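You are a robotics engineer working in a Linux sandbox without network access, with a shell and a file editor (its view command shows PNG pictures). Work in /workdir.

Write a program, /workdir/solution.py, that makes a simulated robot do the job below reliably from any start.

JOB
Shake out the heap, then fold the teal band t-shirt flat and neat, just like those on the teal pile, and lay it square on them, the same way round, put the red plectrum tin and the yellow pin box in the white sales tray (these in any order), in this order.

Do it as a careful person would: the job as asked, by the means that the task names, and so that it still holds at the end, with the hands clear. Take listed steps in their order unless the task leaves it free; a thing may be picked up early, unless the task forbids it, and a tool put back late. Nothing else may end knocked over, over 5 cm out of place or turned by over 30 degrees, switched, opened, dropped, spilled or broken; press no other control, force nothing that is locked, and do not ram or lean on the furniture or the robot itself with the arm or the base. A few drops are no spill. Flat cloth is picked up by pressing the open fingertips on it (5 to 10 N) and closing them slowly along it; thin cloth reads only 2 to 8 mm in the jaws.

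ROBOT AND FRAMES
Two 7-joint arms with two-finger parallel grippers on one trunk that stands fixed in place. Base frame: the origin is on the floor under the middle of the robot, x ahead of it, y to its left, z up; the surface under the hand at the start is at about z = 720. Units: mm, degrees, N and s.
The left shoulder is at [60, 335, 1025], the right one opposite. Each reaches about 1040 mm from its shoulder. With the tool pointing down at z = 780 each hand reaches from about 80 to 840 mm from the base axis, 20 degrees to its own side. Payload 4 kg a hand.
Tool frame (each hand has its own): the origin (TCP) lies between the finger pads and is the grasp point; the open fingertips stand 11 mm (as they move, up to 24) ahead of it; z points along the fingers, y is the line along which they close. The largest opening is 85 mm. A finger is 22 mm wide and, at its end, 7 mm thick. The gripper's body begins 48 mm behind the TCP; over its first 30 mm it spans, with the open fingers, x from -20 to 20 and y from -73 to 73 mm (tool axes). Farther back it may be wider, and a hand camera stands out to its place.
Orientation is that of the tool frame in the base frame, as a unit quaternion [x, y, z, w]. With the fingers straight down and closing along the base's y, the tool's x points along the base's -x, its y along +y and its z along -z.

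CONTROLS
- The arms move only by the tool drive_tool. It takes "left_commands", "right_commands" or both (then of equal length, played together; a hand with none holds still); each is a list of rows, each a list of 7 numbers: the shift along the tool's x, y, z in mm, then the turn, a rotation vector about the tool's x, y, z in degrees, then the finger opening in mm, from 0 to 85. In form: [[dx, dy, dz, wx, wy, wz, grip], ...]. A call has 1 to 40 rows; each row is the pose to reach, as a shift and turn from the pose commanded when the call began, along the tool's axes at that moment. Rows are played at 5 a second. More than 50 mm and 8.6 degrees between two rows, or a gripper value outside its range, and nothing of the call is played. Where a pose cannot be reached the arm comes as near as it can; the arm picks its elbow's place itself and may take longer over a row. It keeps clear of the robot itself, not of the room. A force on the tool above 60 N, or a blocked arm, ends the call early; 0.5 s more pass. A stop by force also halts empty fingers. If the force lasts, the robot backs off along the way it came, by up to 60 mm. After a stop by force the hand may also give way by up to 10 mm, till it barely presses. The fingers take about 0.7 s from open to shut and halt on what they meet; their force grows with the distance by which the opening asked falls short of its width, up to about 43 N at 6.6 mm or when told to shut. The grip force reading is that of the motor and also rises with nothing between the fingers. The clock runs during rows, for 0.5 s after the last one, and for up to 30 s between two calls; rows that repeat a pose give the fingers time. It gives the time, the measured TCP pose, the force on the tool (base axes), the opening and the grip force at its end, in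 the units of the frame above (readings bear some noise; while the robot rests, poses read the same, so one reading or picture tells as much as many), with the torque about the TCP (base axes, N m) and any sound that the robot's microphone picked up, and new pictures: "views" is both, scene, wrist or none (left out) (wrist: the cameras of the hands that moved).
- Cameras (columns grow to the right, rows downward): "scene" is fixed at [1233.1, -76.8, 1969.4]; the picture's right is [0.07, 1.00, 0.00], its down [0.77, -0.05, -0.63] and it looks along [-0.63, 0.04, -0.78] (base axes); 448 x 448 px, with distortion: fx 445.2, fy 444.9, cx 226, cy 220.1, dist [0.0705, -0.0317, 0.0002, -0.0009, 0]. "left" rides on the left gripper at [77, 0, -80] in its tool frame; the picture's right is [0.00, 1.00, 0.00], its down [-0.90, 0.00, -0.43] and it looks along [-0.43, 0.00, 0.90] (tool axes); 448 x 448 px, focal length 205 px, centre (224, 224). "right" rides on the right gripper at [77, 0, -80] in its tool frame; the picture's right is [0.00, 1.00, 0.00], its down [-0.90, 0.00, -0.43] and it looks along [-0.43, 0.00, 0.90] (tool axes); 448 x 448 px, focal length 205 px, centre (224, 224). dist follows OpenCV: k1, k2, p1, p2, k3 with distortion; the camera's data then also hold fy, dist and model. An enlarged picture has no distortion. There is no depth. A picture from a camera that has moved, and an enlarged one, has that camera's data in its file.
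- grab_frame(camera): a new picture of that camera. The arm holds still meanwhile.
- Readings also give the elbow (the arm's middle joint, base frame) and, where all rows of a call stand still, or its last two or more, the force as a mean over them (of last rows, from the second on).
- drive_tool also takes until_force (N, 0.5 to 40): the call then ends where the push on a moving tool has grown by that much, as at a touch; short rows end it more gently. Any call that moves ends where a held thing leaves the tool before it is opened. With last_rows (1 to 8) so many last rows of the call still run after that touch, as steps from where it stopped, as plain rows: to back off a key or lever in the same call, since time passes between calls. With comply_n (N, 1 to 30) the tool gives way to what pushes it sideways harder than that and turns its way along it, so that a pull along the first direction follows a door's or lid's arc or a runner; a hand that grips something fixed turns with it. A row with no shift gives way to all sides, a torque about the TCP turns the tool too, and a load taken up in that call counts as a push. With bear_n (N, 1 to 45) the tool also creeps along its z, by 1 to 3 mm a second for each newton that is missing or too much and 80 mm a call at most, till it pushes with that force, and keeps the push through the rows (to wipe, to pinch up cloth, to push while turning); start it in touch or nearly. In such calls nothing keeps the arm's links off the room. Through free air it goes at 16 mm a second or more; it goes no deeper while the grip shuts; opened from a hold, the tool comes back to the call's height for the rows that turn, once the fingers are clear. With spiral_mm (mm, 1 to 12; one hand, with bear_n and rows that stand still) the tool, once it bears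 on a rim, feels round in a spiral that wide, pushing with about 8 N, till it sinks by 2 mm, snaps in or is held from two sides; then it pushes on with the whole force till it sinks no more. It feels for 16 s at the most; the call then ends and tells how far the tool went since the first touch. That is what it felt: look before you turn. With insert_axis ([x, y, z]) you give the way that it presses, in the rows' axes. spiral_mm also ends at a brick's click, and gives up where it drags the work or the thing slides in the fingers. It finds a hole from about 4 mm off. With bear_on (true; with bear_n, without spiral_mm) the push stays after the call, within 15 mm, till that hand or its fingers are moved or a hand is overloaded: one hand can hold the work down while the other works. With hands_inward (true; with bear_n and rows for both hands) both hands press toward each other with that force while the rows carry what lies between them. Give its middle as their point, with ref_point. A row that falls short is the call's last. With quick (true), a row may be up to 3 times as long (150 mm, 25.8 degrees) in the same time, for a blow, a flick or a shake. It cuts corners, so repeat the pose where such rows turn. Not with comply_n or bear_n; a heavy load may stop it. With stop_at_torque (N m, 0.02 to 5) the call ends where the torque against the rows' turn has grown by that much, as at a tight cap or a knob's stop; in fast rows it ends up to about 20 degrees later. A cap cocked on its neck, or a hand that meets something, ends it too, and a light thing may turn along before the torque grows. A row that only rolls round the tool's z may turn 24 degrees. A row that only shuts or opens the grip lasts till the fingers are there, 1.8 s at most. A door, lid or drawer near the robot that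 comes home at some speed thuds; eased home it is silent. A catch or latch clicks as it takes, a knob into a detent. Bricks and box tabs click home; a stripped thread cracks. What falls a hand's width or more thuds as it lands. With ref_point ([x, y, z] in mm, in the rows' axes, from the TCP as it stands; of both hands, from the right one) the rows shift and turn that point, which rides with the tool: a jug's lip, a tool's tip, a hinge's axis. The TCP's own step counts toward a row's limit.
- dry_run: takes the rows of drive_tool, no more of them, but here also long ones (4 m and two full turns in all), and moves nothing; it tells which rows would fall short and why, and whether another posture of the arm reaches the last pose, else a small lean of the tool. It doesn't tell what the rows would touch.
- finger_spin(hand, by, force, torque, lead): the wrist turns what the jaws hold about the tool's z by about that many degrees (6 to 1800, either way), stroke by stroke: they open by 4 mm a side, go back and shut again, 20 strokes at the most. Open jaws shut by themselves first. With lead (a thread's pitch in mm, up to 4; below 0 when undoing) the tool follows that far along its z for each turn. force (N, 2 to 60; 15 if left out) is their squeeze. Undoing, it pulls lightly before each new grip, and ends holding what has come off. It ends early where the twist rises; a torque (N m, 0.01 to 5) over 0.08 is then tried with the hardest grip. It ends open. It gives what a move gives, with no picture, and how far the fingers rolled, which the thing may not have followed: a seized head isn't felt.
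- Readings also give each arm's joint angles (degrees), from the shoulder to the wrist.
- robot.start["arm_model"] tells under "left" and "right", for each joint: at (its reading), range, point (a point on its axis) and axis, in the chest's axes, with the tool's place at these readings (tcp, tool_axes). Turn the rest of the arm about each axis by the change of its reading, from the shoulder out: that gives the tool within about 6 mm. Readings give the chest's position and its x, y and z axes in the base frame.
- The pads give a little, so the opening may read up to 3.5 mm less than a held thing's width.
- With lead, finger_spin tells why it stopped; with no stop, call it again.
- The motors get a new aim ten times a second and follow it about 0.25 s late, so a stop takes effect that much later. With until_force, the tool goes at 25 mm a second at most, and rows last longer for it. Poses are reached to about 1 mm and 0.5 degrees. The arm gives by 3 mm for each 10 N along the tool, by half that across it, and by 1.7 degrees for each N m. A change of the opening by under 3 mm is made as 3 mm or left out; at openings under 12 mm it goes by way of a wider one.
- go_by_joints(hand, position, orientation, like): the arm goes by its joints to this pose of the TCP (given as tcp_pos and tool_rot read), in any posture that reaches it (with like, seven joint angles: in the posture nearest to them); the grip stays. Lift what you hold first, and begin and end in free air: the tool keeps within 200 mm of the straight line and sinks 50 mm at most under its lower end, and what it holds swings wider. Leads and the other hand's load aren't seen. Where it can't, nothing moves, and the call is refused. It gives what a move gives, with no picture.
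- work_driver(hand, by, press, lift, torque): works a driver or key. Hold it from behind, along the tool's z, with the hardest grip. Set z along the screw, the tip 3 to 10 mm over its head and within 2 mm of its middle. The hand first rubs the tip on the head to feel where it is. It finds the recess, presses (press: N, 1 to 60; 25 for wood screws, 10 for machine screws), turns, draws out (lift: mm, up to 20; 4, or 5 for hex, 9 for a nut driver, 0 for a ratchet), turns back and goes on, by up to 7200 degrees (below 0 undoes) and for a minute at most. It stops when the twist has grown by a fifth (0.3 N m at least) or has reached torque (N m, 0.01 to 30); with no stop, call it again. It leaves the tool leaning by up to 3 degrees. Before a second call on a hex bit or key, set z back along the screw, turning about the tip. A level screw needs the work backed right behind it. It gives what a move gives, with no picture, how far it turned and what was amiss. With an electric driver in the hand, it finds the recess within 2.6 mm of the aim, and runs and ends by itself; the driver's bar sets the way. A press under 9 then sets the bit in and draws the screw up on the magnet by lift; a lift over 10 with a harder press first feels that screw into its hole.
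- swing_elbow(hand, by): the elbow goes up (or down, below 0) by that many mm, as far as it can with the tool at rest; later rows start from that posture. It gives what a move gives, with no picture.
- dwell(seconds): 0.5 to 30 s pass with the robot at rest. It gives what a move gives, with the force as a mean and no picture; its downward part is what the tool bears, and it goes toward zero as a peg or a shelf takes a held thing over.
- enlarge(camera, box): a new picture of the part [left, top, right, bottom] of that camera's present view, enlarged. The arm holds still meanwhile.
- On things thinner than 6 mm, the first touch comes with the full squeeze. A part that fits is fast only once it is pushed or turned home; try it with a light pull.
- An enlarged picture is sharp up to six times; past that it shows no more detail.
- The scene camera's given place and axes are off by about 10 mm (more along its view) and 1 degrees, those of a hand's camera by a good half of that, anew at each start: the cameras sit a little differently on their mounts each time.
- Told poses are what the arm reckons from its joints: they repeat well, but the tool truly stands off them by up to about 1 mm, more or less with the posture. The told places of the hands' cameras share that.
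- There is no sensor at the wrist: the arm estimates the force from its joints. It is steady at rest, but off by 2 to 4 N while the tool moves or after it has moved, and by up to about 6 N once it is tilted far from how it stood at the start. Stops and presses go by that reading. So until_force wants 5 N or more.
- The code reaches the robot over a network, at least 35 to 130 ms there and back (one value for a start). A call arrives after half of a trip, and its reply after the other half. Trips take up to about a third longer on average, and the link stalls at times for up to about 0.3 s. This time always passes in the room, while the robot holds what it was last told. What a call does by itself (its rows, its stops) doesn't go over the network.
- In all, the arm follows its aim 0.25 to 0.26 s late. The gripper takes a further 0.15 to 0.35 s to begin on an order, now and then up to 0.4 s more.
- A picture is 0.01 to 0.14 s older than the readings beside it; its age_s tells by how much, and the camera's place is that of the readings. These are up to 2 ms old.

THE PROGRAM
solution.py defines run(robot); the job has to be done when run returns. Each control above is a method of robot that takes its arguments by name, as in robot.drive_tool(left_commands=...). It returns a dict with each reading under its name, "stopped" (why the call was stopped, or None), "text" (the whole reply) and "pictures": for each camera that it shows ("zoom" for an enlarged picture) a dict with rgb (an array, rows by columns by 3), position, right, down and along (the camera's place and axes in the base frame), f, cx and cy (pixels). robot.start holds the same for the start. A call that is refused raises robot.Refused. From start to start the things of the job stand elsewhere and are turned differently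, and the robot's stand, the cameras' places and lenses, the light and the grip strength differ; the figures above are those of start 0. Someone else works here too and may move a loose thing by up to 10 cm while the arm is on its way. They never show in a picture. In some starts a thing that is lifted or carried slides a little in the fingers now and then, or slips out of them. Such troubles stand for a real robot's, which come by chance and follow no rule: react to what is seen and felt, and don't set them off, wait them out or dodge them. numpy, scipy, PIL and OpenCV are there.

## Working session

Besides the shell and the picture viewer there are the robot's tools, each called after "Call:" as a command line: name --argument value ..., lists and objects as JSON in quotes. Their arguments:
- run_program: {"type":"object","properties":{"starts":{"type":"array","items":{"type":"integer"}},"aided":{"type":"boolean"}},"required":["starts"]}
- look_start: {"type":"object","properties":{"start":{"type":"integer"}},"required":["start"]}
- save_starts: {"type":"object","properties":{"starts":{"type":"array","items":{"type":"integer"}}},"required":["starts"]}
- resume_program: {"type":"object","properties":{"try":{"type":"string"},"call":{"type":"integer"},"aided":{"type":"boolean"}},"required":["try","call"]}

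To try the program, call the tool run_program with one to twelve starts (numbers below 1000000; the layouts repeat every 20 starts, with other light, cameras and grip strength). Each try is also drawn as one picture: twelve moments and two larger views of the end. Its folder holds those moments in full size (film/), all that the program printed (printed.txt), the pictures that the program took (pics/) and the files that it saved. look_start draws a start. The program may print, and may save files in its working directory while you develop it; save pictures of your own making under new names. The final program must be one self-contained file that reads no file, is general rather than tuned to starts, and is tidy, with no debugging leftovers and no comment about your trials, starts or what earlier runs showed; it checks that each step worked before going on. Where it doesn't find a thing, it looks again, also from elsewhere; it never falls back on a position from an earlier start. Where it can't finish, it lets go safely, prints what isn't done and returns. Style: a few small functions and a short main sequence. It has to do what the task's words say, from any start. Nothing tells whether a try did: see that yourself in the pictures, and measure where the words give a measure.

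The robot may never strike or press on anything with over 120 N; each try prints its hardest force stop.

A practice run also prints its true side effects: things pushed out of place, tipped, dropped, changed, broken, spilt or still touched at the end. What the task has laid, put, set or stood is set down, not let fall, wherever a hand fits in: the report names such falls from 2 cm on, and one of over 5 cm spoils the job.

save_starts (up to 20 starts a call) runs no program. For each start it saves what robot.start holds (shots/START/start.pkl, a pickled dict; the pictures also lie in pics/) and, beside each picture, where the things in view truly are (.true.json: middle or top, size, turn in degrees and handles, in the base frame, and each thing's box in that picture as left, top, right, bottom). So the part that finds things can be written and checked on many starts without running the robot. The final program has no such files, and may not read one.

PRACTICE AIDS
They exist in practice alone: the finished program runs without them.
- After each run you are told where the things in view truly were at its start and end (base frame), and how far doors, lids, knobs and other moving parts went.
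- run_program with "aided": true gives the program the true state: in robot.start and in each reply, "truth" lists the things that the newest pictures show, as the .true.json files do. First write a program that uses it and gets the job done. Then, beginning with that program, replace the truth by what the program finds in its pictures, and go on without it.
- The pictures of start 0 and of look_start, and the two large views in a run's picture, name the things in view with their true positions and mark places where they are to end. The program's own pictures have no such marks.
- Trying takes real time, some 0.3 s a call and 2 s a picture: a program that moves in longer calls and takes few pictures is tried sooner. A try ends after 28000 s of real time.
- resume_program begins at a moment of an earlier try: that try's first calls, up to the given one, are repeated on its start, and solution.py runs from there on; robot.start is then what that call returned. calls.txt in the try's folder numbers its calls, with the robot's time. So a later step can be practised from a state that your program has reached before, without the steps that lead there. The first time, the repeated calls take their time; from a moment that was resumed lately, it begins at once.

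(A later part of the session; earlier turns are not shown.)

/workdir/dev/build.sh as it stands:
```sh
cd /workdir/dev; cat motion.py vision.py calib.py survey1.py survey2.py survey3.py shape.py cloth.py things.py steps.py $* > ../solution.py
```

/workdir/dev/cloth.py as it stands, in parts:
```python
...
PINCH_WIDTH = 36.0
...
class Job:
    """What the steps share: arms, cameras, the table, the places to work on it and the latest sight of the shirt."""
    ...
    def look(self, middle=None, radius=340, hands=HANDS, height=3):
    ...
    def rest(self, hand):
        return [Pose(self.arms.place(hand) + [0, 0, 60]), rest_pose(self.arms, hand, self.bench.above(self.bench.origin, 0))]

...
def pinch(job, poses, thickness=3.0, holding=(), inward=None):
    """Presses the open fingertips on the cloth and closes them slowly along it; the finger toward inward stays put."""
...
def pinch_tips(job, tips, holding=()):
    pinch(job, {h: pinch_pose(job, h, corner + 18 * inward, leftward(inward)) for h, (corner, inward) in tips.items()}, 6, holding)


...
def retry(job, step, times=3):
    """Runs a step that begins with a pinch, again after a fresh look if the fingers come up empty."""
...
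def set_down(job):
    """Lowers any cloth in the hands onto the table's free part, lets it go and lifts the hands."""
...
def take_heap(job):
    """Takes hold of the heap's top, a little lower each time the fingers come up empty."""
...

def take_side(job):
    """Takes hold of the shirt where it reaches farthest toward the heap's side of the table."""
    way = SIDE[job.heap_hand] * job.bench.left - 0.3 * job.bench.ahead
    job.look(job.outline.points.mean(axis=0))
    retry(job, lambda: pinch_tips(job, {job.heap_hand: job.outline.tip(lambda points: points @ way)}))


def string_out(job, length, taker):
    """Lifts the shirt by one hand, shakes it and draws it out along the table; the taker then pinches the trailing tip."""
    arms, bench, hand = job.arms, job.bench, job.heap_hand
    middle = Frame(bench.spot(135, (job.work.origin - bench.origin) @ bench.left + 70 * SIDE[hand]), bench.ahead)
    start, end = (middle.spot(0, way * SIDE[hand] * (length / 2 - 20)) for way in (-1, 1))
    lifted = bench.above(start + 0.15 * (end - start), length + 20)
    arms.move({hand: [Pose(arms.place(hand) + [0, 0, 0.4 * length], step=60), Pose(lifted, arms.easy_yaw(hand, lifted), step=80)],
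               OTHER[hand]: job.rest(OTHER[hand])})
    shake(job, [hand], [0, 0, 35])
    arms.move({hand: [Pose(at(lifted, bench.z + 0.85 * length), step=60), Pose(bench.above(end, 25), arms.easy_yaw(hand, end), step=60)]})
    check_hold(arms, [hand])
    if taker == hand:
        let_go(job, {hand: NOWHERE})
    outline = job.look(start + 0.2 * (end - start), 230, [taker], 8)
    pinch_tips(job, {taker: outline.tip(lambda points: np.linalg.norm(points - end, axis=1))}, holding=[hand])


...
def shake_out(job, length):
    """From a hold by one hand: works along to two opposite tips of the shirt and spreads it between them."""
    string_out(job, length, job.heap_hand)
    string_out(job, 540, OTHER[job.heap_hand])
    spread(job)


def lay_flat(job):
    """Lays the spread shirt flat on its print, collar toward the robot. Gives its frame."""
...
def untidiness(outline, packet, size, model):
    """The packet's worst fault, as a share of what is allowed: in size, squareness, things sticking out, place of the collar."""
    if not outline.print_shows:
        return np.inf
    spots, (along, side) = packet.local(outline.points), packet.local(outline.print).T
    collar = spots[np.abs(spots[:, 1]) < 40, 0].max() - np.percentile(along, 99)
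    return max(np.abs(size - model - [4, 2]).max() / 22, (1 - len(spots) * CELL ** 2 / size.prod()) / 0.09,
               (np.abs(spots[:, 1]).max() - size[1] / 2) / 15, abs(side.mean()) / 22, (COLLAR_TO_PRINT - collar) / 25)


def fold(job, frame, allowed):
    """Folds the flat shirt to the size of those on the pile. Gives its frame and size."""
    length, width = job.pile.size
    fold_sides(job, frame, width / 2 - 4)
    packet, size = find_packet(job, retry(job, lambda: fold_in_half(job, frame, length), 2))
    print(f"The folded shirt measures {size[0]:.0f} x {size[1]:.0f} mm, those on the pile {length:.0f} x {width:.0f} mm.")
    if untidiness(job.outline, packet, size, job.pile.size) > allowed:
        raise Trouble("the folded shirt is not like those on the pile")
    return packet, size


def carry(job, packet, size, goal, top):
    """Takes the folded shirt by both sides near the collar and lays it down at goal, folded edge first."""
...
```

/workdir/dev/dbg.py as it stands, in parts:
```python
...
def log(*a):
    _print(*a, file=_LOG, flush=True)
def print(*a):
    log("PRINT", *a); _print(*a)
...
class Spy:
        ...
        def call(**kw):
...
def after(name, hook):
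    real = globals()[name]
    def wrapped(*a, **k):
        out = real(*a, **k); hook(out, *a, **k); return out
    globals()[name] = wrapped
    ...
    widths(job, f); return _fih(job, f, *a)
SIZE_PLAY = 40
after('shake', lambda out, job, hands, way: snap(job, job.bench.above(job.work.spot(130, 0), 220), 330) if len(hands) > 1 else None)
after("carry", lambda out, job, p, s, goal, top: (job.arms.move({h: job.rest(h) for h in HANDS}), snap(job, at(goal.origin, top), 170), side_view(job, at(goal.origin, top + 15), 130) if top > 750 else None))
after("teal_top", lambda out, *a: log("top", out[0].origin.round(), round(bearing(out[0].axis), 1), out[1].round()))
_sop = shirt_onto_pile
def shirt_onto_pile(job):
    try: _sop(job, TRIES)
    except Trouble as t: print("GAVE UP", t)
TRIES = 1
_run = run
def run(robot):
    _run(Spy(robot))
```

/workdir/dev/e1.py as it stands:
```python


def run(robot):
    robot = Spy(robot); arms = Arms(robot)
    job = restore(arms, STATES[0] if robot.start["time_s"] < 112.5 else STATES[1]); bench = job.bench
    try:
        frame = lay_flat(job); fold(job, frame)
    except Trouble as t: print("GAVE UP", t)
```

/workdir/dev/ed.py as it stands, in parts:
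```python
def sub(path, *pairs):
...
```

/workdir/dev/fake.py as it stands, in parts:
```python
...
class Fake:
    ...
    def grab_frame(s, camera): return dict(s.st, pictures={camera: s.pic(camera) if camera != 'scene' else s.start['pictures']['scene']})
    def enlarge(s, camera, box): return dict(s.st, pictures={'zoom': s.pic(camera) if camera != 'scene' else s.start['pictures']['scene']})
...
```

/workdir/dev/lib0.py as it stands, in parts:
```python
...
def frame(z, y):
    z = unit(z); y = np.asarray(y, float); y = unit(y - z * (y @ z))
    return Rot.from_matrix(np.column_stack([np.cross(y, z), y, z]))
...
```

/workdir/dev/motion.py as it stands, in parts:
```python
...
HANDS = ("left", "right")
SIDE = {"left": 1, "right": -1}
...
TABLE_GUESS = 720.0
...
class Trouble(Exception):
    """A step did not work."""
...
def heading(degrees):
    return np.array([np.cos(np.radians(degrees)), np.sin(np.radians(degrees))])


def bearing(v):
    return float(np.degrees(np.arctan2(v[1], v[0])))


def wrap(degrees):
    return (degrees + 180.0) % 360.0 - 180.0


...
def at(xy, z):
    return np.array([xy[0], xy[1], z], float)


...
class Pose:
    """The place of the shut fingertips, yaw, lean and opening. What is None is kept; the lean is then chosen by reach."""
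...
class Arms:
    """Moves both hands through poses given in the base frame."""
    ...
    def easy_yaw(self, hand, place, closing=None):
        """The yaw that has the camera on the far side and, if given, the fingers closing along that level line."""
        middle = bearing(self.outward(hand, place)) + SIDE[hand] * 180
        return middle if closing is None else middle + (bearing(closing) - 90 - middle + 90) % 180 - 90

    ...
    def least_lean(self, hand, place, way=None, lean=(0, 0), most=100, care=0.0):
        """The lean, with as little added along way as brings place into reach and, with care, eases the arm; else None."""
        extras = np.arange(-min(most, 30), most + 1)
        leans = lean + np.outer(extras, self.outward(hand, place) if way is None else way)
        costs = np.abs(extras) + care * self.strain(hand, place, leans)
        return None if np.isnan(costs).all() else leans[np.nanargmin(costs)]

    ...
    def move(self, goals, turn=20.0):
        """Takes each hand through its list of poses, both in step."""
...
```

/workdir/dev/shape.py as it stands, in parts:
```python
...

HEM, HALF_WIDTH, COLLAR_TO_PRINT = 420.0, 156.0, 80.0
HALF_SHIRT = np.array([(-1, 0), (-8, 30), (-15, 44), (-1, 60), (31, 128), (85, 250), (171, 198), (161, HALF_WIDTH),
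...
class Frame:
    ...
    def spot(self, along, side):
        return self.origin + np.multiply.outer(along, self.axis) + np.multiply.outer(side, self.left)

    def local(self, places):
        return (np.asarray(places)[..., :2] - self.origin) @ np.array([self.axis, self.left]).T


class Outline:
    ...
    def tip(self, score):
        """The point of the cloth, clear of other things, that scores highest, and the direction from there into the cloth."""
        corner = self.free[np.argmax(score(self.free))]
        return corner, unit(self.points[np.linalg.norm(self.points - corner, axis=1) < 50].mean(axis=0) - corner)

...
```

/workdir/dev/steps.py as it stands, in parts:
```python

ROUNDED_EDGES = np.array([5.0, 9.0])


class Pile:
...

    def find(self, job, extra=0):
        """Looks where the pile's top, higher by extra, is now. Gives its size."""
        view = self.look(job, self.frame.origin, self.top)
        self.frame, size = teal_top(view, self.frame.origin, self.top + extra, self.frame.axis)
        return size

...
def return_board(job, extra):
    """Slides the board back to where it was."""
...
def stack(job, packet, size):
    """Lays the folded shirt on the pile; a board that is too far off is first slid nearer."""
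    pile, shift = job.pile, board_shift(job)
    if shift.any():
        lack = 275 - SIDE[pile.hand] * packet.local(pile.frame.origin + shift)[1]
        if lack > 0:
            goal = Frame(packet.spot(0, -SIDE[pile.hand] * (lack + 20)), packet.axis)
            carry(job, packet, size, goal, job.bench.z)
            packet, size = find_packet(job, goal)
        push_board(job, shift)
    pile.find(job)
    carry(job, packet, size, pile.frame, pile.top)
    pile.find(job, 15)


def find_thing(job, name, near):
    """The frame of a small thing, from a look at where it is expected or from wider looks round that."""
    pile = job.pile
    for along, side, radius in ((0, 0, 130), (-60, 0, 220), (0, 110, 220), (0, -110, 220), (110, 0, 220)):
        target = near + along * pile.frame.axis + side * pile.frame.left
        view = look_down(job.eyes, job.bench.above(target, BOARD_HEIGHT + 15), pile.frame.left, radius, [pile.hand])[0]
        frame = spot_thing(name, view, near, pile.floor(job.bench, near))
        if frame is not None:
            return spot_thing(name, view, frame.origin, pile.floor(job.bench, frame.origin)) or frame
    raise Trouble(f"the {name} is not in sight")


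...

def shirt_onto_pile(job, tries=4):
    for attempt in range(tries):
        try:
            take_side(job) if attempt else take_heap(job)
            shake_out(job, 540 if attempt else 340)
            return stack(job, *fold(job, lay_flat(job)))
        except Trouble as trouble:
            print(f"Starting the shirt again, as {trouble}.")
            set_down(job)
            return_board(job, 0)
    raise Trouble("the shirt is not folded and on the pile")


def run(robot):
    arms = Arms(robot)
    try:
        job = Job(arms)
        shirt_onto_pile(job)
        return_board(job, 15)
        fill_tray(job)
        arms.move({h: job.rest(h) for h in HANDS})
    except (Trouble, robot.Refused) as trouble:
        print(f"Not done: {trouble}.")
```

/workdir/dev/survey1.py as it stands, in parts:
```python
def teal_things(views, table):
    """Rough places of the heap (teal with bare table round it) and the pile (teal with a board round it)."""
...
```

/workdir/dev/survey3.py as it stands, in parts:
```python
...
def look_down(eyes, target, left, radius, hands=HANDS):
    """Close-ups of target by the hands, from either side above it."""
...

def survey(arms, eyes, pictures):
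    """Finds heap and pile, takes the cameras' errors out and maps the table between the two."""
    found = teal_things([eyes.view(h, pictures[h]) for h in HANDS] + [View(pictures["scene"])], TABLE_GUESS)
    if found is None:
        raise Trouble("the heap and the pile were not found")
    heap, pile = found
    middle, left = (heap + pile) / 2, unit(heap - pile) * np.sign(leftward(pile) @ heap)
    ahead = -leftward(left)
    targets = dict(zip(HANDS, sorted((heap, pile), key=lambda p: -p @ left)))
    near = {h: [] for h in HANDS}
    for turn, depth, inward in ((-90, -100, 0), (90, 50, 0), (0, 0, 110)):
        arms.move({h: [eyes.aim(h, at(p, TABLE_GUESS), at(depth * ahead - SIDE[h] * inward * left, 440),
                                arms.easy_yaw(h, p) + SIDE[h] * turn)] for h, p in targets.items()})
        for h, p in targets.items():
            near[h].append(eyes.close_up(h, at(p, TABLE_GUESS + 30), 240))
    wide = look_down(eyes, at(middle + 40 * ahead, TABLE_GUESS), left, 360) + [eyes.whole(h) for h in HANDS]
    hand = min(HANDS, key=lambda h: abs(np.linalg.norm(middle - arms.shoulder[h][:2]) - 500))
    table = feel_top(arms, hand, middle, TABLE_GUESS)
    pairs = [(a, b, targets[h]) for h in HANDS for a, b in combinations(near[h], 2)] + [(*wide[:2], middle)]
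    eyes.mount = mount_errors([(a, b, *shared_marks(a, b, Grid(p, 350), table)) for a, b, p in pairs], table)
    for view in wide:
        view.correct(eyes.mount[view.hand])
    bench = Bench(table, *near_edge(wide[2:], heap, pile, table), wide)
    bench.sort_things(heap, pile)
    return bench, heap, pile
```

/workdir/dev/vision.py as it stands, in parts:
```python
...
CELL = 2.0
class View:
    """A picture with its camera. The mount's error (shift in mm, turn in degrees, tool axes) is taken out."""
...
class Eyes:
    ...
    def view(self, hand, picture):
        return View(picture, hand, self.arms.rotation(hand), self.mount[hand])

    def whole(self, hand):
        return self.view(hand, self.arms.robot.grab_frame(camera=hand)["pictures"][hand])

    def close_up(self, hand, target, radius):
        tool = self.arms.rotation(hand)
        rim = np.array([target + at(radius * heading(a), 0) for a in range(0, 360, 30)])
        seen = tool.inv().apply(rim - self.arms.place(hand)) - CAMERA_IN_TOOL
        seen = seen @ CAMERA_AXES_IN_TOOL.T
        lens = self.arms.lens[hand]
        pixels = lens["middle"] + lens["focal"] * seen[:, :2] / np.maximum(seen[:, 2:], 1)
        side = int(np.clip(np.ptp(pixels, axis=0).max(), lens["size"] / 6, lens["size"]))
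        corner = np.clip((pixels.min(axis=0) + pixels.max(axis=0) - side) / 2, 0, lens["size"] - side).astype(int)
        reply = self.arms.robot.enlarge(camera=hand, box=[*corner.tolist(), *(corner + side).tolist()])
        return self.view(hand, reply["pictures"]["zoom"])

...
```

```bash
cd /workdir; python - <<'E'
import sys; sys.path.insert(0,'dev'); from ed import sub
sub('cloth.py',
 (("    spots, (along, side) = packet.local","def fold(job"),'''    spots, printed = packet.local(outline.points), packet.local(outline.print)
    top = printed[printed[:, 0] > np.percentile(printed[:, 0], 90)].mean(axis=0)
    collar = spots[np.abs(spots[:, 1]) < 40, 0].max() - top[0]
    return max(np.abs(size - model - [4, 2]).max() / 22, (1 - len(spots) * CELL ** 2 / size.prod()) / 0.09,
               (np.abs(spots[:, 1]).max() - size[1] / 2) / 15, abs(top[1]) / 22, (COLLAR_TO_PRINT - collar) / 20)


'''),
 (("def take_side(job):","def string_out("),'''def take_off_pile(job):
    """Lifts the shirt off the pile and sets it down on the table."""
    arms, hand = job.arms, job.pile.hand
    place = at(job.pile.frame.spot(30, 0), job.pile.top + 30)
    pinch(job, {hand: Pose(place, arms.easy_yaw(hand, place), arms.least_lean(hand, place), PINCH_WIDTH)}, 15)
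    arms.move({hand: [Pose(place + [0, 0, 340], step=50)]})
    set_down(job)


def take_side(job):
    """Takes hold of the shirt where it reaches farthest toward the heap's side of the table."""
    way = SIDE[job.heap_hand] * job.bench.left - 0.3 * job.bench.ahead
    try:
        job.look()
    except Trouble:
        take_off_pile(job)
        job.look()
    retry(job, lambda: pinch_tips(job, {job.heap_hand: job.outline.tip(lambda points: points @ way)}))


'''))
sub('shape.py',("420.0, 156.0, 80.0","420.0, 156.0, 114.0"))
sub('steps.py',
 ("def find(self, job, extra=0):\n        \"\"\"Looks where the pile's top, higher by extra, is now. Gives its size.\"\"\"","def find(self, job, extra=0):\n        \"\"\"Looks where the pile, higher by extra, is now. Gives the size of its outline.\"\"\""),
 (("    pile.find(job)\n    carry(","def find_thing("),'''    pile.find(job)
    goal = pile.frame
    carry(job, packet, size, goal, pile.top)
    outline = pile.find(job, 15)
    overhang = np.abs(goal.local(pile.frame.origin)) + (outline - pile.size) / 2
    if overhang.max() > 22 or abs(wrap(bearing(pile.frame.axis) - bearing(goal.axis))) > 8:
        raise Trouble("the shirt does not lie square on the pile")


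'''),
 (("def shirt_onto_pile(job","    except (Trouble, robot.Refused)"),'''def shirt_onto_pile(job):
    """Shakes out, folds and stacks the shirt, from the beginning again if that fails; at first it is the more particular."""
    for attempt, allowed in enumerate(ALLOWED_FAULTS):
        try:
            if attempt:
                return_board(job, 0)
                take_side(job)
            else:
                take_heap(job)
            shake_out(job, 540 if attempt else 340)
            return stack(job, *fold(job, lay_flat(job), allowed))
        except Trouble as trouble:
            print(f"Starting the shirt again, as {trouble}.")
            set_down(job)
    raise Trouble("the shirt is not folded and on the pile")


def run(robot):
    try:
        job = Job(Arms(robot))
'''),
 (("    except (Trouble, robot.Refused)",None),'')) if 0 else None
E
cat dev/ed.py
```

```text
def sub(path, *pairs):
    path = '/workdir/dev/' + path; s=open(path).read()
    for a,b in pairs:
        if isinstance(a,tuple):
            i=s.index(a[0]); j=s.index(a[1],i) if a[1] else len(s); s=s[:i]+b+s[j:]
        else:
            assert a in s,a; s=s.replace(a,b)
    open(path,'w').write(s)
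```

```bash
cd /workdir; python - <<'E'
import sys; sys.path.insert(0,'dev'); from ed import sub
sub('steps.py',
 ("Looks where the pile's top, higher by extra, is now. Gives its size.","Looks where the pile, higher by extra, is now. Gives the size of its outline."),
 ("ROUNDED_EDGES = np.array([5.0, 9.0])\n","ROUNDED_EDGES = np.array([5.0, 9.0])\nALLOWED_FAULTS = (0.75, 0.8, 0.9, 1.0, 1.0, 1.1)\n"),
 (("    pile.find(job)\n    carry(","def find_thing("),'''    pile.find(job)
    goal = pile.frame
    carry(job, packet, size, goal, pile.top)
    outline = pile.find(job, 15)
    overhang = np.abs(goal.local(pile.frame.origin)) + (outline - pile.size) / 2
    if overhang.max() > 22 or abs(wrap(bearing(pile.frame.axis) - bearing(goal.axis))) > 8:
        raise Trouble("the shirt does not lie square on the pile")


'''),
 (("def shirt_onto_pile(job",None),'''def shirt_onto_pile(job):
    """Shakes out, folds and stacks the shirt; where that fails it begins again, allowing a little more each time."""
    for attempt, allowed in enumerate(ALLOWED_FAULTS):
        try:
            if attempt:
                return_board(job, 0)
                take_side(job)
            else:
                take_heap(job)
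            shake_out(job, 540 if attempt else 340)
            return stack(job, *fold(job, lay_flat(job), allowed))
        except Trouble as trouble:
            print(f"The shirt has to be begun again, as {trouble}.")
            set_down(job)
    raise Trouble("the shirt is not folded and on the pile")


def run(robot):
    try:
        job = Job(Arms(robot))
    except Trouble as trouble:
        print(f"Nothing is done: {trouble}.")
        return
    for step in (shirt_onto_pile, lambda job: return_board(job, 15), fill_tray):
        try:
            step(job)
        except Trouble as trouble:
            print(f"Not done: {trouble}.")
            set_down(job)
    with suppress(Trouble):
        job.arms.move({h: job.rest(h) for h in HANDS})
'''))
sub('vision.py',("self.arms.robot.grab_frame(camera=hand)",'self.arms.call("grab_frame", camera=hand)'),
 ("self.arms.robot.enlarge(camera=hand, ",'self.arms.call("enlarge", camera=hand, '))
sub('survey3.py',
 (("def survey(arms","    middle, left = (heap"),'''def search(eyes, pictures):
    """Rough places of heap and pile, from the first pictures or else from looks over the table, part by part."""
    views = [eyes.view(h, pictures[h]) for h in HANDS] + [View(pictures["scene"])]
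    for way in (0, -30, 30, -60, 60):
        if found := teal_things(views, TABLE_GUESS):
            return found
        with suppress(Trouble):
            look_down(eyes, at(650 * heading(way), TABLE_GUESS), heading(way + 90), 400)
            views += [eyes.whole(h) for h in HANDS]
    raise Trouble("the heap and the pile were not found")


def survey(arms, eyes, pictures):
    """Finds heap and pile, takes the cameras' errors out and maps the table between the two."""
    heap, pile = search(eyes, pictures)
'''))
sub('dbg.py',("SIZE_PLAY = 40\n","after('untidiness', lambda out, *a: log('untidy', round(out, 2)))\n"),
 (("_sop = shirt_onto_pile","_run = run"),"ALLOWED_FAULTS = ALLOWED_FAULTS[:2]\n"))
sub('e1.py',("fold(job, frame)","fold(job, frame, 1)"))
E
grep -n "def grab_frame\|def enlarge\|def __getattr__" -A6 dev/fake.py | head -40; sh dev/build.sh; sed -n 1,66p dev/dry.py | cut -c1-220
```

```text
33:    def grab_frame(s, camera): return dict(s.st, pictures={camera: s.pic(camera) if camera != 'scene' else s.start['pictures']['scene']})
34:    def enlarge(s, camera, box): return dict(s.st, pictures={'zoom': s.pic(camera) if camera != 'scene' else s.start['pictures']['scene']})
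35-    def dwell(s, seconds): return dict(s.st, pictures={})
"""Runs the sequence on the kinematic stand-in with made-up outlines."""
import sys, os, pickle, numpy as np, cv2, traceback
sys.path[:0] = ['/workdir/dev', '/workdir']; os.chdir('/workdir/tmp')
import fake, solution as S
from scipy.spatial.transform import Rotation
def load(run, k):
    p, t = pickle.load(open(f'/workdir/runs/{run}/pic{k:03d}.pkl', 'rb'))
    v = S.View(p, p['hand'], Rotation.from_quat(p['tool'])); v.all = p['all']; return v
real = dict(S.__dict__); J0 = S.Job.__init__
def callers(): return [f.name for f in traceback.extract_stack()]
class F2(fake.Fake):
    def drive_tool(s, **kw):
        r = fake.Fake.drive_tool(s, **kw); c = callers(); r['stopped'] = None
        for h in S.HANDS:
            r[h + '_ft_force'] = [0, 0, 8]
            if kw.get(h + '_commands') and s.held and 'fill_tray' in c: s.st[h + '_opening'] = r[h + '_opening'] = max(r[h + '_opening'], s.held - 1)
        if 'feel_top' in c and 'until_force' in kw: r['stopped'] = 'touch'
        if 'push_board' in c and kw.get('until_force') == 6: r['stopped'] = 'touch'
        return r
for n in [int(a) for a in sys.argv[1:]] or [0, 1, 2, 3, 5, 7, 9, 13, 15, 16, 18, 19]:
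    R = F2(n); R.held = 0; V = {k: load(f'006_start{n}', k) for k in (7, 9, 17, 18, 19, 20)}
    th = V[7].all + V[9].all; R.st['truth'] = th
    T = lambda m: max((t for t in th if t['name'] == m), key=lambda t: t['centre'][2])
    fr = lambda t, d=90: S.Frame(t['centre'][:2], S.heading(t['yaw'] + d))
    heap = np.array(T('teal band t-shirt')['centre'][:2]); state = dict(k=0, moved=np.zeros(2), put={})
    def survey(arms, eyes, start):
        S.mount_errors = lambda *a: eyes.mount; S.shared_marks = lambda *a: ()
        ne, to = S.near_edge, S.things_on_table
        S.near_edge = lambda v, h, p, t: ne([V[17], V[19]], h, p, t); S.things_on_table = lambda v, *a: to([V[k] for k in (17, 18, 19, 20)], *a)
        try: return real['survey'](arms, eyes, start)
        finally: S.near_edge, S.things_on_table = ne, to
    S.survey = survey
    S.feel_top = lambda a, h, p, g: (real['feel_top'](a, h, p, g), 720. if g < 750 else 808.)[1]
    P = fr(T('folded teal t-shirt'))
    S.teal_top = lambda *a: (S.Frame(P.spot(-7, 0) + state['moved'], P.axis), np.array([207., 176.]))
    S.board_under = lambda *a: (fr(T('black merch board')), np.array([320., 268.]))
    def push(job, shift): real['push_board'](job, shift); state['moved'] = state['moved'] + shift
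    S.push_board = push
    S.spot_thing = lambda name, *a: state['put'].get(name) or fr(T(name), 0 if name == S.TRAY else 90)
    def take(job, name, *a): R.held = S.SIZES[name][1]; real['take_thing'](job, name, *a)
    def lay(job, name, tray, end, *a): real['lay_in_tray'](job, name, tray, end, *a); R.held = 0; state['put'][name] = S.Frame(tray.spot(end * 28, 0), tray.axis); print('   ', name, tray.spot(end * 28, 0).round())
    S.take_thing, S.lay_in_tray = take, lay
    jobs = []
    def init(s, *a): jobs.append(s); J0(s, *a)
    S.Job.__init__ = init
    def outline(s, views, bench, middle, height=3):
        job = jobs[-1]; s.grid = S.Grid(middle, 480, bench.ahead); F = job.work; c = callers()
        circle = lambda c, r: np.array([c + r * S.heading(a) for a in range(0, 360, 20)])
        rect = lambda a0, a1, w, F=F: F.spot(np.array([a0, a1, a1, a0]), np.array([w, w, -w, -w]))
        s.print_shows = False
        if 'take_heap' in c: poly = circle(heap, 90)
        elif 'string_out' in c: poly = circle(middle, 100)
        elif 'lay_flat' in c:
            state['k'] += 1; poly = F.spot(*S.SHIRT.T) if state['k'] > 1 else F.spot(*(S.SHIRT * [.8, 1] + [50, 0]).T)
        elif 'find_packet' in c: poly = rect(-105, 105, 90, S.Frame(middle, F.axis)); s.print_shows = True
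        elif 'fold_sides' in c: state['f'] = state.get('f', 0) + 1; poly = rect(-10, 420, 92) if state['f'] > 1 else F.spot(*(S.SHIRT * np.where(S.SHIRT[:, :1] > 400, [1, .5], 1)).T)
        else: poly = F.spot(*S.SHIRT.T)
        m = np.zeros(s.grid.points.shape[:2], 'u1'); cv2.fillPoly(m, [s.grid.cells(poly)[:, ::-1].round().astype('i4')], 1)
        s.mask = m > 0; s.points = s.free = s.grid.points[s.mask]
        s.inside = 2 * (S.ndimage.distance_transform_edt(s.mask) - S.ndimage.distance_transform_edt(~s.mask))
    S.Outline.__init__ = outline
    def loud(s, *a): Exception.__init__(s, *a); print('   TROUBLE', *a, '/'.join(callers()[1:-1]))
    S.Trouble.__init__ = loud
    try:
        S.run(R); j = jobs[-1]; print(n, 'done t', round(R.t), 'work', j.work.origin.round(), 'depth', j.bench.depth(j.work.origin).round(), 'shift', S.board_shift(j).round())
    except Exception as e: print(n, traceback.format_exc(limit=-3))
```

```bash
cd /workdir; sed -i "s/s.print_shows = True/s.print_shows = True; s.print = middle + np.outer(np.linspace(-80, 0, 50), F.axis)/" dev/dry.py; sed -i "s/poly = rect(-105, 105, 90,/poly = rect(-108, 108, 92,/" dev/dry.py; python dev/dry.py 0 1 2 3 5 7 9 13 15 18 19 2>&1 | grep -v "^    [ry]" | cut -c1-200; sh dev/build.sh dbg.py
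```

```text
The folded shirt measures 218 x 186 mm, those on the pile 212 x 185 mm.
0 done t 202 work [404. -24.] depth 30.0 shift [0. 0.]
The folded shirt measures 218 x 186 mm, those on the pile 212 x 185 mm.
1 done t 230 work [549.   3.] depth 30.0 shift [-31. 177.]
The folded shirt measures 218 x 186 mm, those on the pile 212 x 185 mm.
2 done t 228 work [494.  13.] depth 30.0 shift [-27. 137.]
The folded shirt measures 218 x 186 mm, those on the pile 212 x 185 mm.
3 done t 202 work [404.  67.] depth 30.0 shift [0. 0.]
The folded shirt measures 218 x 186 mm, those on the pile 212 x 185 mm.
5 done t 233 work [595.  14.] depth 30.0 shift [-65. 200.]
The folded shirt measures 218 x 186 mm, those on the pile 212 x 185 mm.
7 done t 199 work [315. 100.] depth 30.0 shift [0. 0.]
The folded shirt measures 218 x 186 mm, those on the pile 212 x 185 mm.
9 done t 232 work [ 351. -265.] depth 75.0 shift [-50. 141.]
The folded shirt measures 218 x 186 mm, those on the pile 212 x 185 mm.
13 done t 226 work [601.  -8.] depth 30.0 shift [-41. 113.]
The folded shirt measures 218 x 186 mm, those on the pile 212 x 185 mm.
15 done t 200 work [350. 101.] depth 30.0 shift [0. 0.]
The folded shirt measures 218 x 186 mm, those on the pile 212 x 185 mm.
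18 done t 203 work [341. 186.] depth 120.0 shift [0. 0.]
The folded shirt measures 218 x 186 mm, those on the pile 212 x 185 mm.
19 done t 231 work [556. -34.] depth 30.0 shift [-58. 160.]
```

Call:
run_program --starts '[9,5,6,10,12,19]' --aided true

```text
start 9: the program ran to its end; ended at 349 s after 188 calls; force stops 0; side effects: none; picture: runs/038_start9/film.png
truly, at the start (base frame, mm): teal band t-shirt middle [371.0, 114.0, 751.0], its own corners (two of the hem, then the upper outer ends) [[374.0, 46.0, 722.0], [369.0, 105.0, 721.0], [469.0, 148.0, 721.0], [297.0, 59.0, 721.0]], the middle of its top edge [380.0, 214.0, 722.0], 20% lying open; red plectrum tin middle [378.0, -721.0, 758.0], turned -74.0 degrees; tray top [414.0, -818.0, 752.0], turned -74.0 degrees; yellow pin box middle [361.0, -654.0, 759.0], turned -74.0 degrees; folded teal t-shirt middle [553.0, -714.0, 800.0], turned -73.0 degrees; folded teal t-shirt middle [558.0, -706.0, 779.0], turned -72.0 degrees; blue lead plug middle [570.0, -53.0, 727.0], turned -178.0 degrees; folded teal t-shirt middle [554.0, -712.0, 758.0], turned -75.0 degrees; black merch board middle [509.0, -726.0, 734.0], turned -74.0 degrees; blue lead plug middle [640.0, -53.0, 727.0], turned -1.0 degrees; white sales tray middle [414.0, -818.0, 756.0], turned -74.0 degrees; blue jack lead middle [606.0, 100.0, 724.0]; red lead plug middle [720.0, -53.0, 727.0], turned -1.0 degrees
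truly, at the end (base frame, mm): teal band t-shirt middle [538.0, -265.0, 725.0], its own corners (two of the hem, then the upper outer ends) [[762.0, -428.0, 722.0], [769.0, -112.0, 722.0], [472.0, -85.0, 721.0], [455.0, -456.0, 721.0]], the middle of its top edge [335.0, -258.0, 722.0], 95% lying open; red plectrum tin middle [422.0, -845.0, 762.0], turned -75.0 degrees; tray top [414.0, -818.0, 752.0], turned -74.0 degrees; yellow pin box middle [405.0, -790.0, 763.0], turned -73.0 degrees; folded teal t-shirt middle [553.0, -714.0, 800.0], turned -73.0 degrees; folded teal t-shirt middle [558.0, -707.0, 779.0], turned -72.0 degrees; folded teal t-shirt middle [555.0, -712.0, 758.0], turned -75.0 degrees; white sales tray middle [414.0, -818.0, 756.0], turned -74.0 degrees; black merch board middle [509.0, -726.0, 734.0], turned -74.0 degrees
The folded shirt measures 208 x 210 mm, those on the pile 217 x 189 mm.
The shirt has to be begun again, as the folded shirt is not like those on the pile.
The shirt has to be begun again, as the shirt lies print up.
Not done: the shirt is not folded and on the pile.

start 5: the program ran to its end; ended at 323 s after 175 calls; force stops 0; side effects: none; picture: runs/038_start5/film.png
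truly, at the start (base frame, mm): teal band t-shirt middle [669.0, 402.0, 751.0], its own corners (two of the hem, then the upper outer ends) [[669.0, 334.0, 722.0], [667.0, 393.0, 721.0], [768.0, 433.0, 721.0], [593.0, 350.0, 721.0]], the middle of its top edge [681.0, 502.0, 722.0], 21% lying open; red plectrum tin middle [672.0, -451.0, 758.0], turned -93.0 degrees; tray top [674.0, -555.0, 752.0], turned -93.0 degrees; yellow pin box middle [678.0, -383.0, 759.0], turned -93.0 degrees; white sales tray middle [674.0, -555.0, 756.0], turned -93.0 degrees
truly, at the end (base frame, mm): teal band t-shirt middle [706.0, 0.0, 729.0], its own corners (two of the hem, then the upper outer ends) [[623.0, -199.0, 722.0], [656.0, -99.0, 721.0], [642.0, 240.0, 732.0], [909.0, -105.0, 723.0]], the middle of its top edge [812.0, 138.0, 723.0], 62% lying open; red plectrum tin middle [675.0, -584.0, 762.0], turned -93.0 degrees; tray top [674.0, -557.0, 752.0], turned -93.0 degrees; yellow pin box middle [674.0, -527.0, 763.0], turned -92.0 degrees; white sales tray middle [674.0, -557.0, 756.0], turned -93.0 degrees
truly, parts that move: badge die slide slides from 0 (shut) to 100 (open) mm: 0 at the start, 0 to 0 on the way, 0 at the end; tester test button slides from 0 (shut) to 3 (open) mm: -0 at the start, -0 to -0 on the way, -0 at the end
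The folded shirt measures 208 x 231 mm, those on the pile 215 x 189 mm.
The shirt has to be begun again, as the folded shirt is not like those on the pile.
The shirt has to be begun again, as the hem does not lie open.
Not done: the shirt is not folded and on the pile.

start 6: the program ran to its end; ended at 300 s after 167 calls; force stops 0; side effects: none; picture: runs/038_start6/film.png
truly, at the start (base frame, mm): teal band t-shirt middle [494.0, 366.0, 751.0], its own corners (two of the hem, then the upper outer ends) [[502.0, 298.0, 722.0], [493.0, 356.0, 721.0], [588.0, 408.0, 721.0], [425.0, 305.0, 721.0]], the middle of its top edge [494.0, 467.0, 722.0], 20% lying open; red plectrum tin middle [445.0, -422.0, 758.0], turned -86.0 degrees; tray top [459.0, -525.0, 752.0], turned -86.0 degrees; yellow pin box middle [444.0, -354.0, 759.0], turned -86.0 degrees; folded teal t-shirt middle [618.0, -454.0, 800.0], turned -86.0 degrees; folded teal t-shirt middle [625.0, -445.0, 779.0], turned -85.0 degrees; blue lead plug middle [670.0, 247.0, 727.0], turned -178.0 degrees; folded teal t-shirt middle [620.0, -454.0, 758.0], turned -88.0 degrees; black merch board middle [573.0, -456.0, 734.0], turned -86.0 degrees; white sales tray middle [459.0, -525.0, 756.0], turned -86.0 degrees; blue lead plug middle [740.0, 247.0, 727.0], turned -1.0 degrees; blue jack lead middle [706.0, 400.0, 724.0]; red lead plug middle [820.0, 247.0, 727.0], turned -1.0 degrees
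truly, at the end (base frame, mm): teal band t-shirt middle [440.0, 6.0, 732.0], its own corners (two of the hem, then the upper outer ends) [[499.0, -88.0, 744.0], [450.0, 187.0, 743.0], [437.0, 215.0, 735.0], [437.0, -241.0, 721.0]], the middle of its top edge [506.0, -14.0, 727.0], 35% lying open; red plectrum tin middle [461.0, -552.0, 762.0], turned -88.0 degrees; tray top [459.0, -526.0, 752.0], turned -86.0 degrees; yellow pin box middle [456.0, -497.0, 763.0], turned -86.0 degrees; folded teal t-shirt middle [618.0, -454.0, 800.0], turned -86.0 degrees; white sales tray middle [459.0, -526.0, 756.0], turned -86.0 degrees; folded teal t-shirt middle [625.0, -445.0, 779.0], turned -85.0 degrees; folded teal t-shirt middle [620.0, -454.0, 758.0], turned -88.0 degrees; black merch board middle [573.0, -456.0, 734.0], turned -86.0 degrees; blue jack lead middle [706.0, 400.0, 724.0]
The folded shirt measures 196 x 192 mm, those on the pile 213 x 185 mm.
The shirt has to be begun again, as the folded shirt is not like those on the pile.
The shirt has to be begun again, as the hem does not lie open.
Not done: the shirt is not folded and on the pile.

start 10: the program ran to its end; ended at 280 s after 149 calls; force stops 0; side effects: none; picture: runs/038_start10/film.png
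truly, at the start (base frame, mm): teal band t-shirt middle [514.0, 404.0, 751.0], its own corners (two of the hem, then the upper outer ends) [[522.0, 336.0, 722.0], [513.0, 395.0, 722.0], [609.0, 446.0, 721.0], [444.0, 343.0, 721.0]], the middle of its top edge [514.0, 505.0, 722.0], 21% lying open; red plectrum tin middle [448.0, -389.0, 758.0], turned -84.0 degrees; tray top [466.0, -491.0, 752.0], turned -84.0 degrees; yellow pin box middle [444.0, -321.0, 759.0], turned -84.0 degrees; folded teal t-shirt middle [622.0, -413.0, 800.0], turned -84.0 degrees; folded teal t-shirt middle [628.0, -402.0, 779.0], turned -83.0 degrees; folded teal t-shirt middle [624.0, -411.0, 758.0], turned -85.0 degrees; black merch board middle [577.0, -417.0, 734.0], turned -84.0 degrees; blue lead plug middle [670.0, 297.0, 727.0], turned -178.0 degrees; white sales tray middle [466.0, -491.0, 756.0], turned -84.0 degrees; blue lead plug middle [740.0, 297.0, 727.0], turned -1.0 degrees; blue jack lead middle [706.0, 450.0, 724.0]; red lead plug middle [820.0, 297.0, 727.0], turned -1.0 degrees
truly, at the end (base frame, mm): teal band t-shirt middle [615.0, -410.0, 823.0], its own corners (two of the hem, then the upper outer ends) [[684.0, -367.0, 819.0], [689.0, -441.0, 822.0], [633.0, -421.0, 815.0], [618.0, -378.0, 823.0]], the middle of its top edge [716.0, -400.0, 813.0], 28% lying open; red plectrum tin middle [470.0, -517.0, 762.0], turned -85.0 degrees; tray top [466.0, -491.0, 752.0], turned -84.0 degrees; yellow pin box middle [461.0, -462.0, 763.0], turned -84.0 degrees; folded teal t-shirt middle [622.0, -413.0, 800.0], turned -84.0 degrees; folded teal t-shirt middle [629.0, -402.0, 779.0], turned -83.0 degrees; white sales tray middle [466.0, -491.0, 756.0], turned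 -84.0 degrees; folded teal t-shirt middle [624.0, -411.0, 758.0], turned -85.0 degrees; black merch board middle [577.0, -417.0, 734.0], turned -84.0 degrees
The folded shirt measures 202 x 196 mm, those on the pile 213 x 186 mm.

start 12: the program ran to its end; ended at 327 s after 181 calls; force stops 0; side effects: none; picture: runs/038_start12/film.png
truly, at the start (base frame, mm): teal band t-shirt middle [460.0, 429.0, 751.0], its own corners (two of the hem, then the upper outer ends) [[468.0, 361.0, 722.0], [459.0, 419.0, 721.0], [554.0, 470.0, 721.0], [391.0, 368.0, 721.0]], the middle of its top edge [460.0, 530.0, 722.0], 21% lying open; red plectrum tin middle [430.0, -320.0, 758.0], turned -99.0 degrees; tray top [421.0, -424.0, 752.0], turned -99.0 degrees; yellow pin box middle [443.0, -254.0, 759.0], turned -99.0 degrees; folded teal t-shirt middle [591.0, -389.0, 800.0], turned -99.0 degrees; folded teal t-shirt middle [597.0, -391.0, 779.0], turned -98.0 degrees; folded teal t-shirt middle [590.0, -398.0, 758.0], turned -100.0 degrees; black merch board middle [547.0, -381.0, 734.0], turned -99.0 degrees; white sales tray middle [421.0, -424.0, 756.0], turned -99.0 degrees; blue lead plug middle [620.0, 297.0, 727.0], turned -178.0 degrees
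truly, at the end (base frame, mm): teal band t-shirt middle [467.0, 45.0, 728.0], its own corners (two of the hem, then the upper outer ends) [[588.0, 98.0, 737.0], [347.0, 290.0, 727.0], [641.0, 154.0, 727.0], [376.0, -121.0, 721.0]], the middle of its top edge [554.0, -88.0, 722.0], 56% lying open; red plectrum tin middle [412.0, -450.0, 762.0], turned -100.0 degrees; tray top [421.0, -424.0, 752.0], turned -99.0 degrees; yellow pin box middle [425.0, -395.0, 763.0], turned -99.0 degrees; folded teal t-shirt middle [591.0, -389.0, 800.0], turned -99.0 degrees; folded teal t-shirt middle [597.0, -391.0, 779.0], turned -98.0 degrees; white sales tray middle [421.0, -424.0, 756.0], turned -99.0 degrees; folded teal t-shirt middle [590.0, -398.0, 758.0], turned -100.0 degrees; black merch board middle [547.0, -381.0, 734.0], turned -99.0 degrees; blue jack lead middle [656.0, 450.0, 724.0]
The folded shirt measures 201 x 195 mm, those on the pile 214 x 187 mm.
The shirt has to be begun again, as the folded shirt is not like those on the pile.
The shirt has to be begun again, as the hem does not lie open.
Not done: the shirt is not folded and on the pile.
Trying again, as the yellow pin box is not in the fingers.

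start 19: the program ran to its end; ended at 301 s after 175 calls; force stops 0; side effects: none; picture: runs/038_start19/film.png
truly, at the start (base frame, mm): teal band t-shirt middle [623.0, 314.0, 751.0], its own corners (two of the hem, then the upper outer ends) [[628.0, 247.0, 722.0], [621.0, 305.0, 721.0], [719.0, 353.0, 721.0], [551.0, 256.0, 721.0]], the middle of its top edge [627.0, 415.0, 722.0], 21% lying open; red plectrum tin middle [612.0, -505.0, 758.0], turned -86.0 degrees; tray top [625.0, -608.0, 752.0], turned -86.0 degrees; yellow pin box middle [610.0, -437.0, 759.0], turned -86.0 degrees
truly, at the end (base frame, mm): teal band t-shirt middle [673.0, -45.0, 727.0], its own corners (two of the hem, then the upper outer ends) [[780.0, -4.0, 734.0], [578.0, 204.0, 725.0], [858.0, 80.0, 725.0], [581.0, -290.0, 726.0]], the middle of its top edge [783.0, -167.0, 722.0], 63% lying open; red plectrum tin middle [625.0, -636.0, 762.0], turned -88.0 degrees; tray top [625.0, -608.0, 752.0], turned -86.0 degrees; yellow pin box middle [623.0, -580.0, 763.0], turned -86.0 degrees; white sales tray middle [625.0, -608.0, 756.0], turned -86.0 degrees; folded teal t-shirt middle [784.0, -537.0, 800.0], turned -86.0 degrees
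truly, parts that move: badge die slide slides from 0 (shut) to 100 (open) mm: 0 at the start, 0 to 0 on the way, 0 at the end
The folded shirt measures 211 x 206 mm, those on the pile 213 x 186 mm.
The shirt has to be begun again, as the folded shirt is not like those on the pile.
The shirt has to be begun again, as the hem does not lie open.
Not done: the shirt is not folded and on the pile.
```

```bash
cd /workdir; python dev/show.py 038_start5,038_start6,038_start9,038_start10,038_start12,038_start19 6 300 0 '^fold'; grep -h "widths\|^untidy\|^pinched" runs/038_start{5,6,9,10,12,19}/log.txt; python dev/t11.py '038*'
```

```text
pinched [array([394., 129.]), array([392., 122.])]
pinched [array([129., 210.]), array([ 96., 175.])]
widths [(30, 101, -91), (100, 99, -91), (170, 99, -87), (250, 101, -103), (330, 101, -127), (400, 89, -131)] 3 433
untidy 1.84
pinched [array([391., 126.]), array([391., 118.])]
pinched [array([ 91., 171.]), array([ 79., 174.])]
widths [(30, 88, -94), (100, 91, -91), (170, 93, -83), (250, 95, -83), (330, 91, -79), (400, 85, -69)] -6 426
untidy 0.94
pinched [array([395., 127.]), array([390., 136.])]
pinched [array([142., 163.]), array([133., 181.])]
widths [(30, 108, -100), (100, 105, -101), (170, 94, -100), (250, 86, -97), (330, 77, -90), (400, 64, -87)] 1 440
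untidy 0.85
pinched [array([392., 127.]), array([391., 120.])]
pinched [array([119., 175.]), array([119., 206.])]
widths [(30, 89, -99), (100, 94, -98), (170, 93, -95), (250, 94, -98), (330, 91, -97), (400, 82, -87)] -5 427
untidy 0.67
pinched [array([388., 123.]), array([391., 125.])]
pinched [array([ 96., 168.]), array([136., 198.])]
widths [(30, 91, -105), (100, 90, -100), (170, 88, -102), (250, 89, -101), (330, 88, -100), (400, 87, -87)] -2 433
untidy 0.79
pinched [array([394., 127.]), array([391., 119.])]
pinched [array([125., 206.]), array([125., 207.])]
widths [(30, 99, -95), (100, 99, -99), (170, 97, -99), (250, 97, -99), (330, 99, -97), (400, 87, -87)] -2 431
untidy 1.24
038_start10 093 [202. 196.] fill 0.982 out [ 8.  2. -0.  2.] print 2300 [104.   3.] U 0.67 top 762.0 neck [101.  -7.] 724.0
038_start12 095 [201. 195.] fill 0.993 out [9. 2. 1. 6.] print 2596 [99. 14.] U 0.79 top 762.0 neck [101.   8.] 724.0
038_start19 101 [210. 206.] fill 0.965 out [12.  4. -0.  6.] print 4936 [82.  5.] U 1.25 top 759.0 neck [108.  -1.] 722.0
038_start5 103 [208. 232.] fill 0.932 out [8. 8. 2. 5.] print 2418 [99. 13.] U 1.86 top 760.0 neck [94.  1.] 721.0
038_start6 093 [196. 192.] fill 0.977 out [8. 2. 2. 3.] print 1762 [111.  11.] U 0.95 top 768.0 neck [94. 11.] 728.0
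038_start9 098 [208. 210.] fill 0.993 out [7. 2. 3. 3.] print 3820 [100.   2.] U 0.85 top 756.0 neck [103. -13.] 728.0
```

View /workdir/v/b.png

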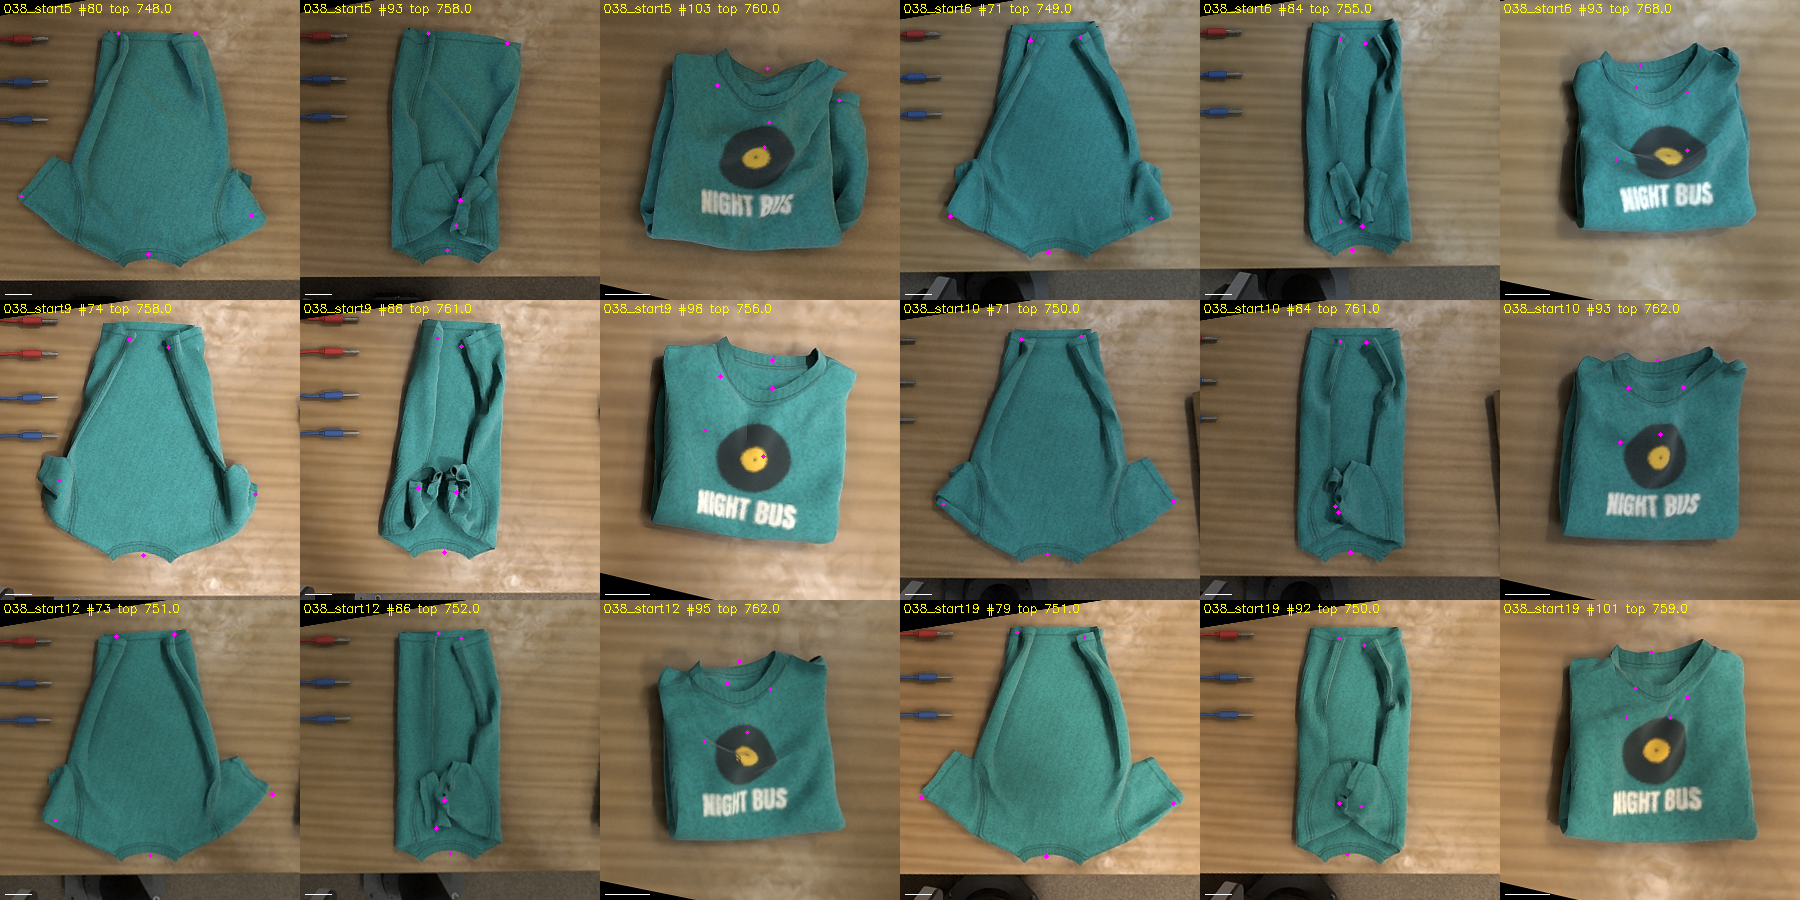

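```bash
cd /workdir; python dev/show.py 038_start5,038_start6,038_start9,038_start12,038_start19 10 190 0 'take_side|shake_out|lay_flat'; grep -h "^likeness\|^flat" runs/038_start{5,6,9,12,19}/log.txt
```

```text
likeness 1.01 [-1.  0.]
flat False [566.   5.] 1.0 print False
likeness 1.01 [-1.  0.]
flat True [597.  17.] -0.5 print False
likeness 0.84 [-1.  0.]
likeness 1.01 [-1. -0.]
flat False [398. -39.] 0.1 print False
likeness 1.01 [-1. -0.]
flat True [409. -16.] 0.3 print False
likeness 0.67 [-1. -0.]
likeness 1.01 [-1.  0.]
flat False [ 310. -267.] 3.6 print False
likeness 1.02 [-1.  0.]
flat True [ 338. -251.] -3.3 print False
likeness 1.01 [-1.  0.]
flat False [ 329. -271.] 1.4 print True
likeness 1.02 [-1.  0.]
flat True [ 328. -255.] -1.9 print True
likeness 1.01 [-1. -0.]
flat False [336.  35.] -1.3 print False
likeness 1.02 [-1. -0.]
flat True [352.  68.] 0.5 print False
likeness 0.86 [-1. -0.]
likeness 1.01 [-1.  0.]
flat False [525. -50.] 0.2 print False
likeness 1.01 [-1.  0.]
flat True [550. -30.] -1.7 print False
likeness 0.86 [-1.  0.]
```

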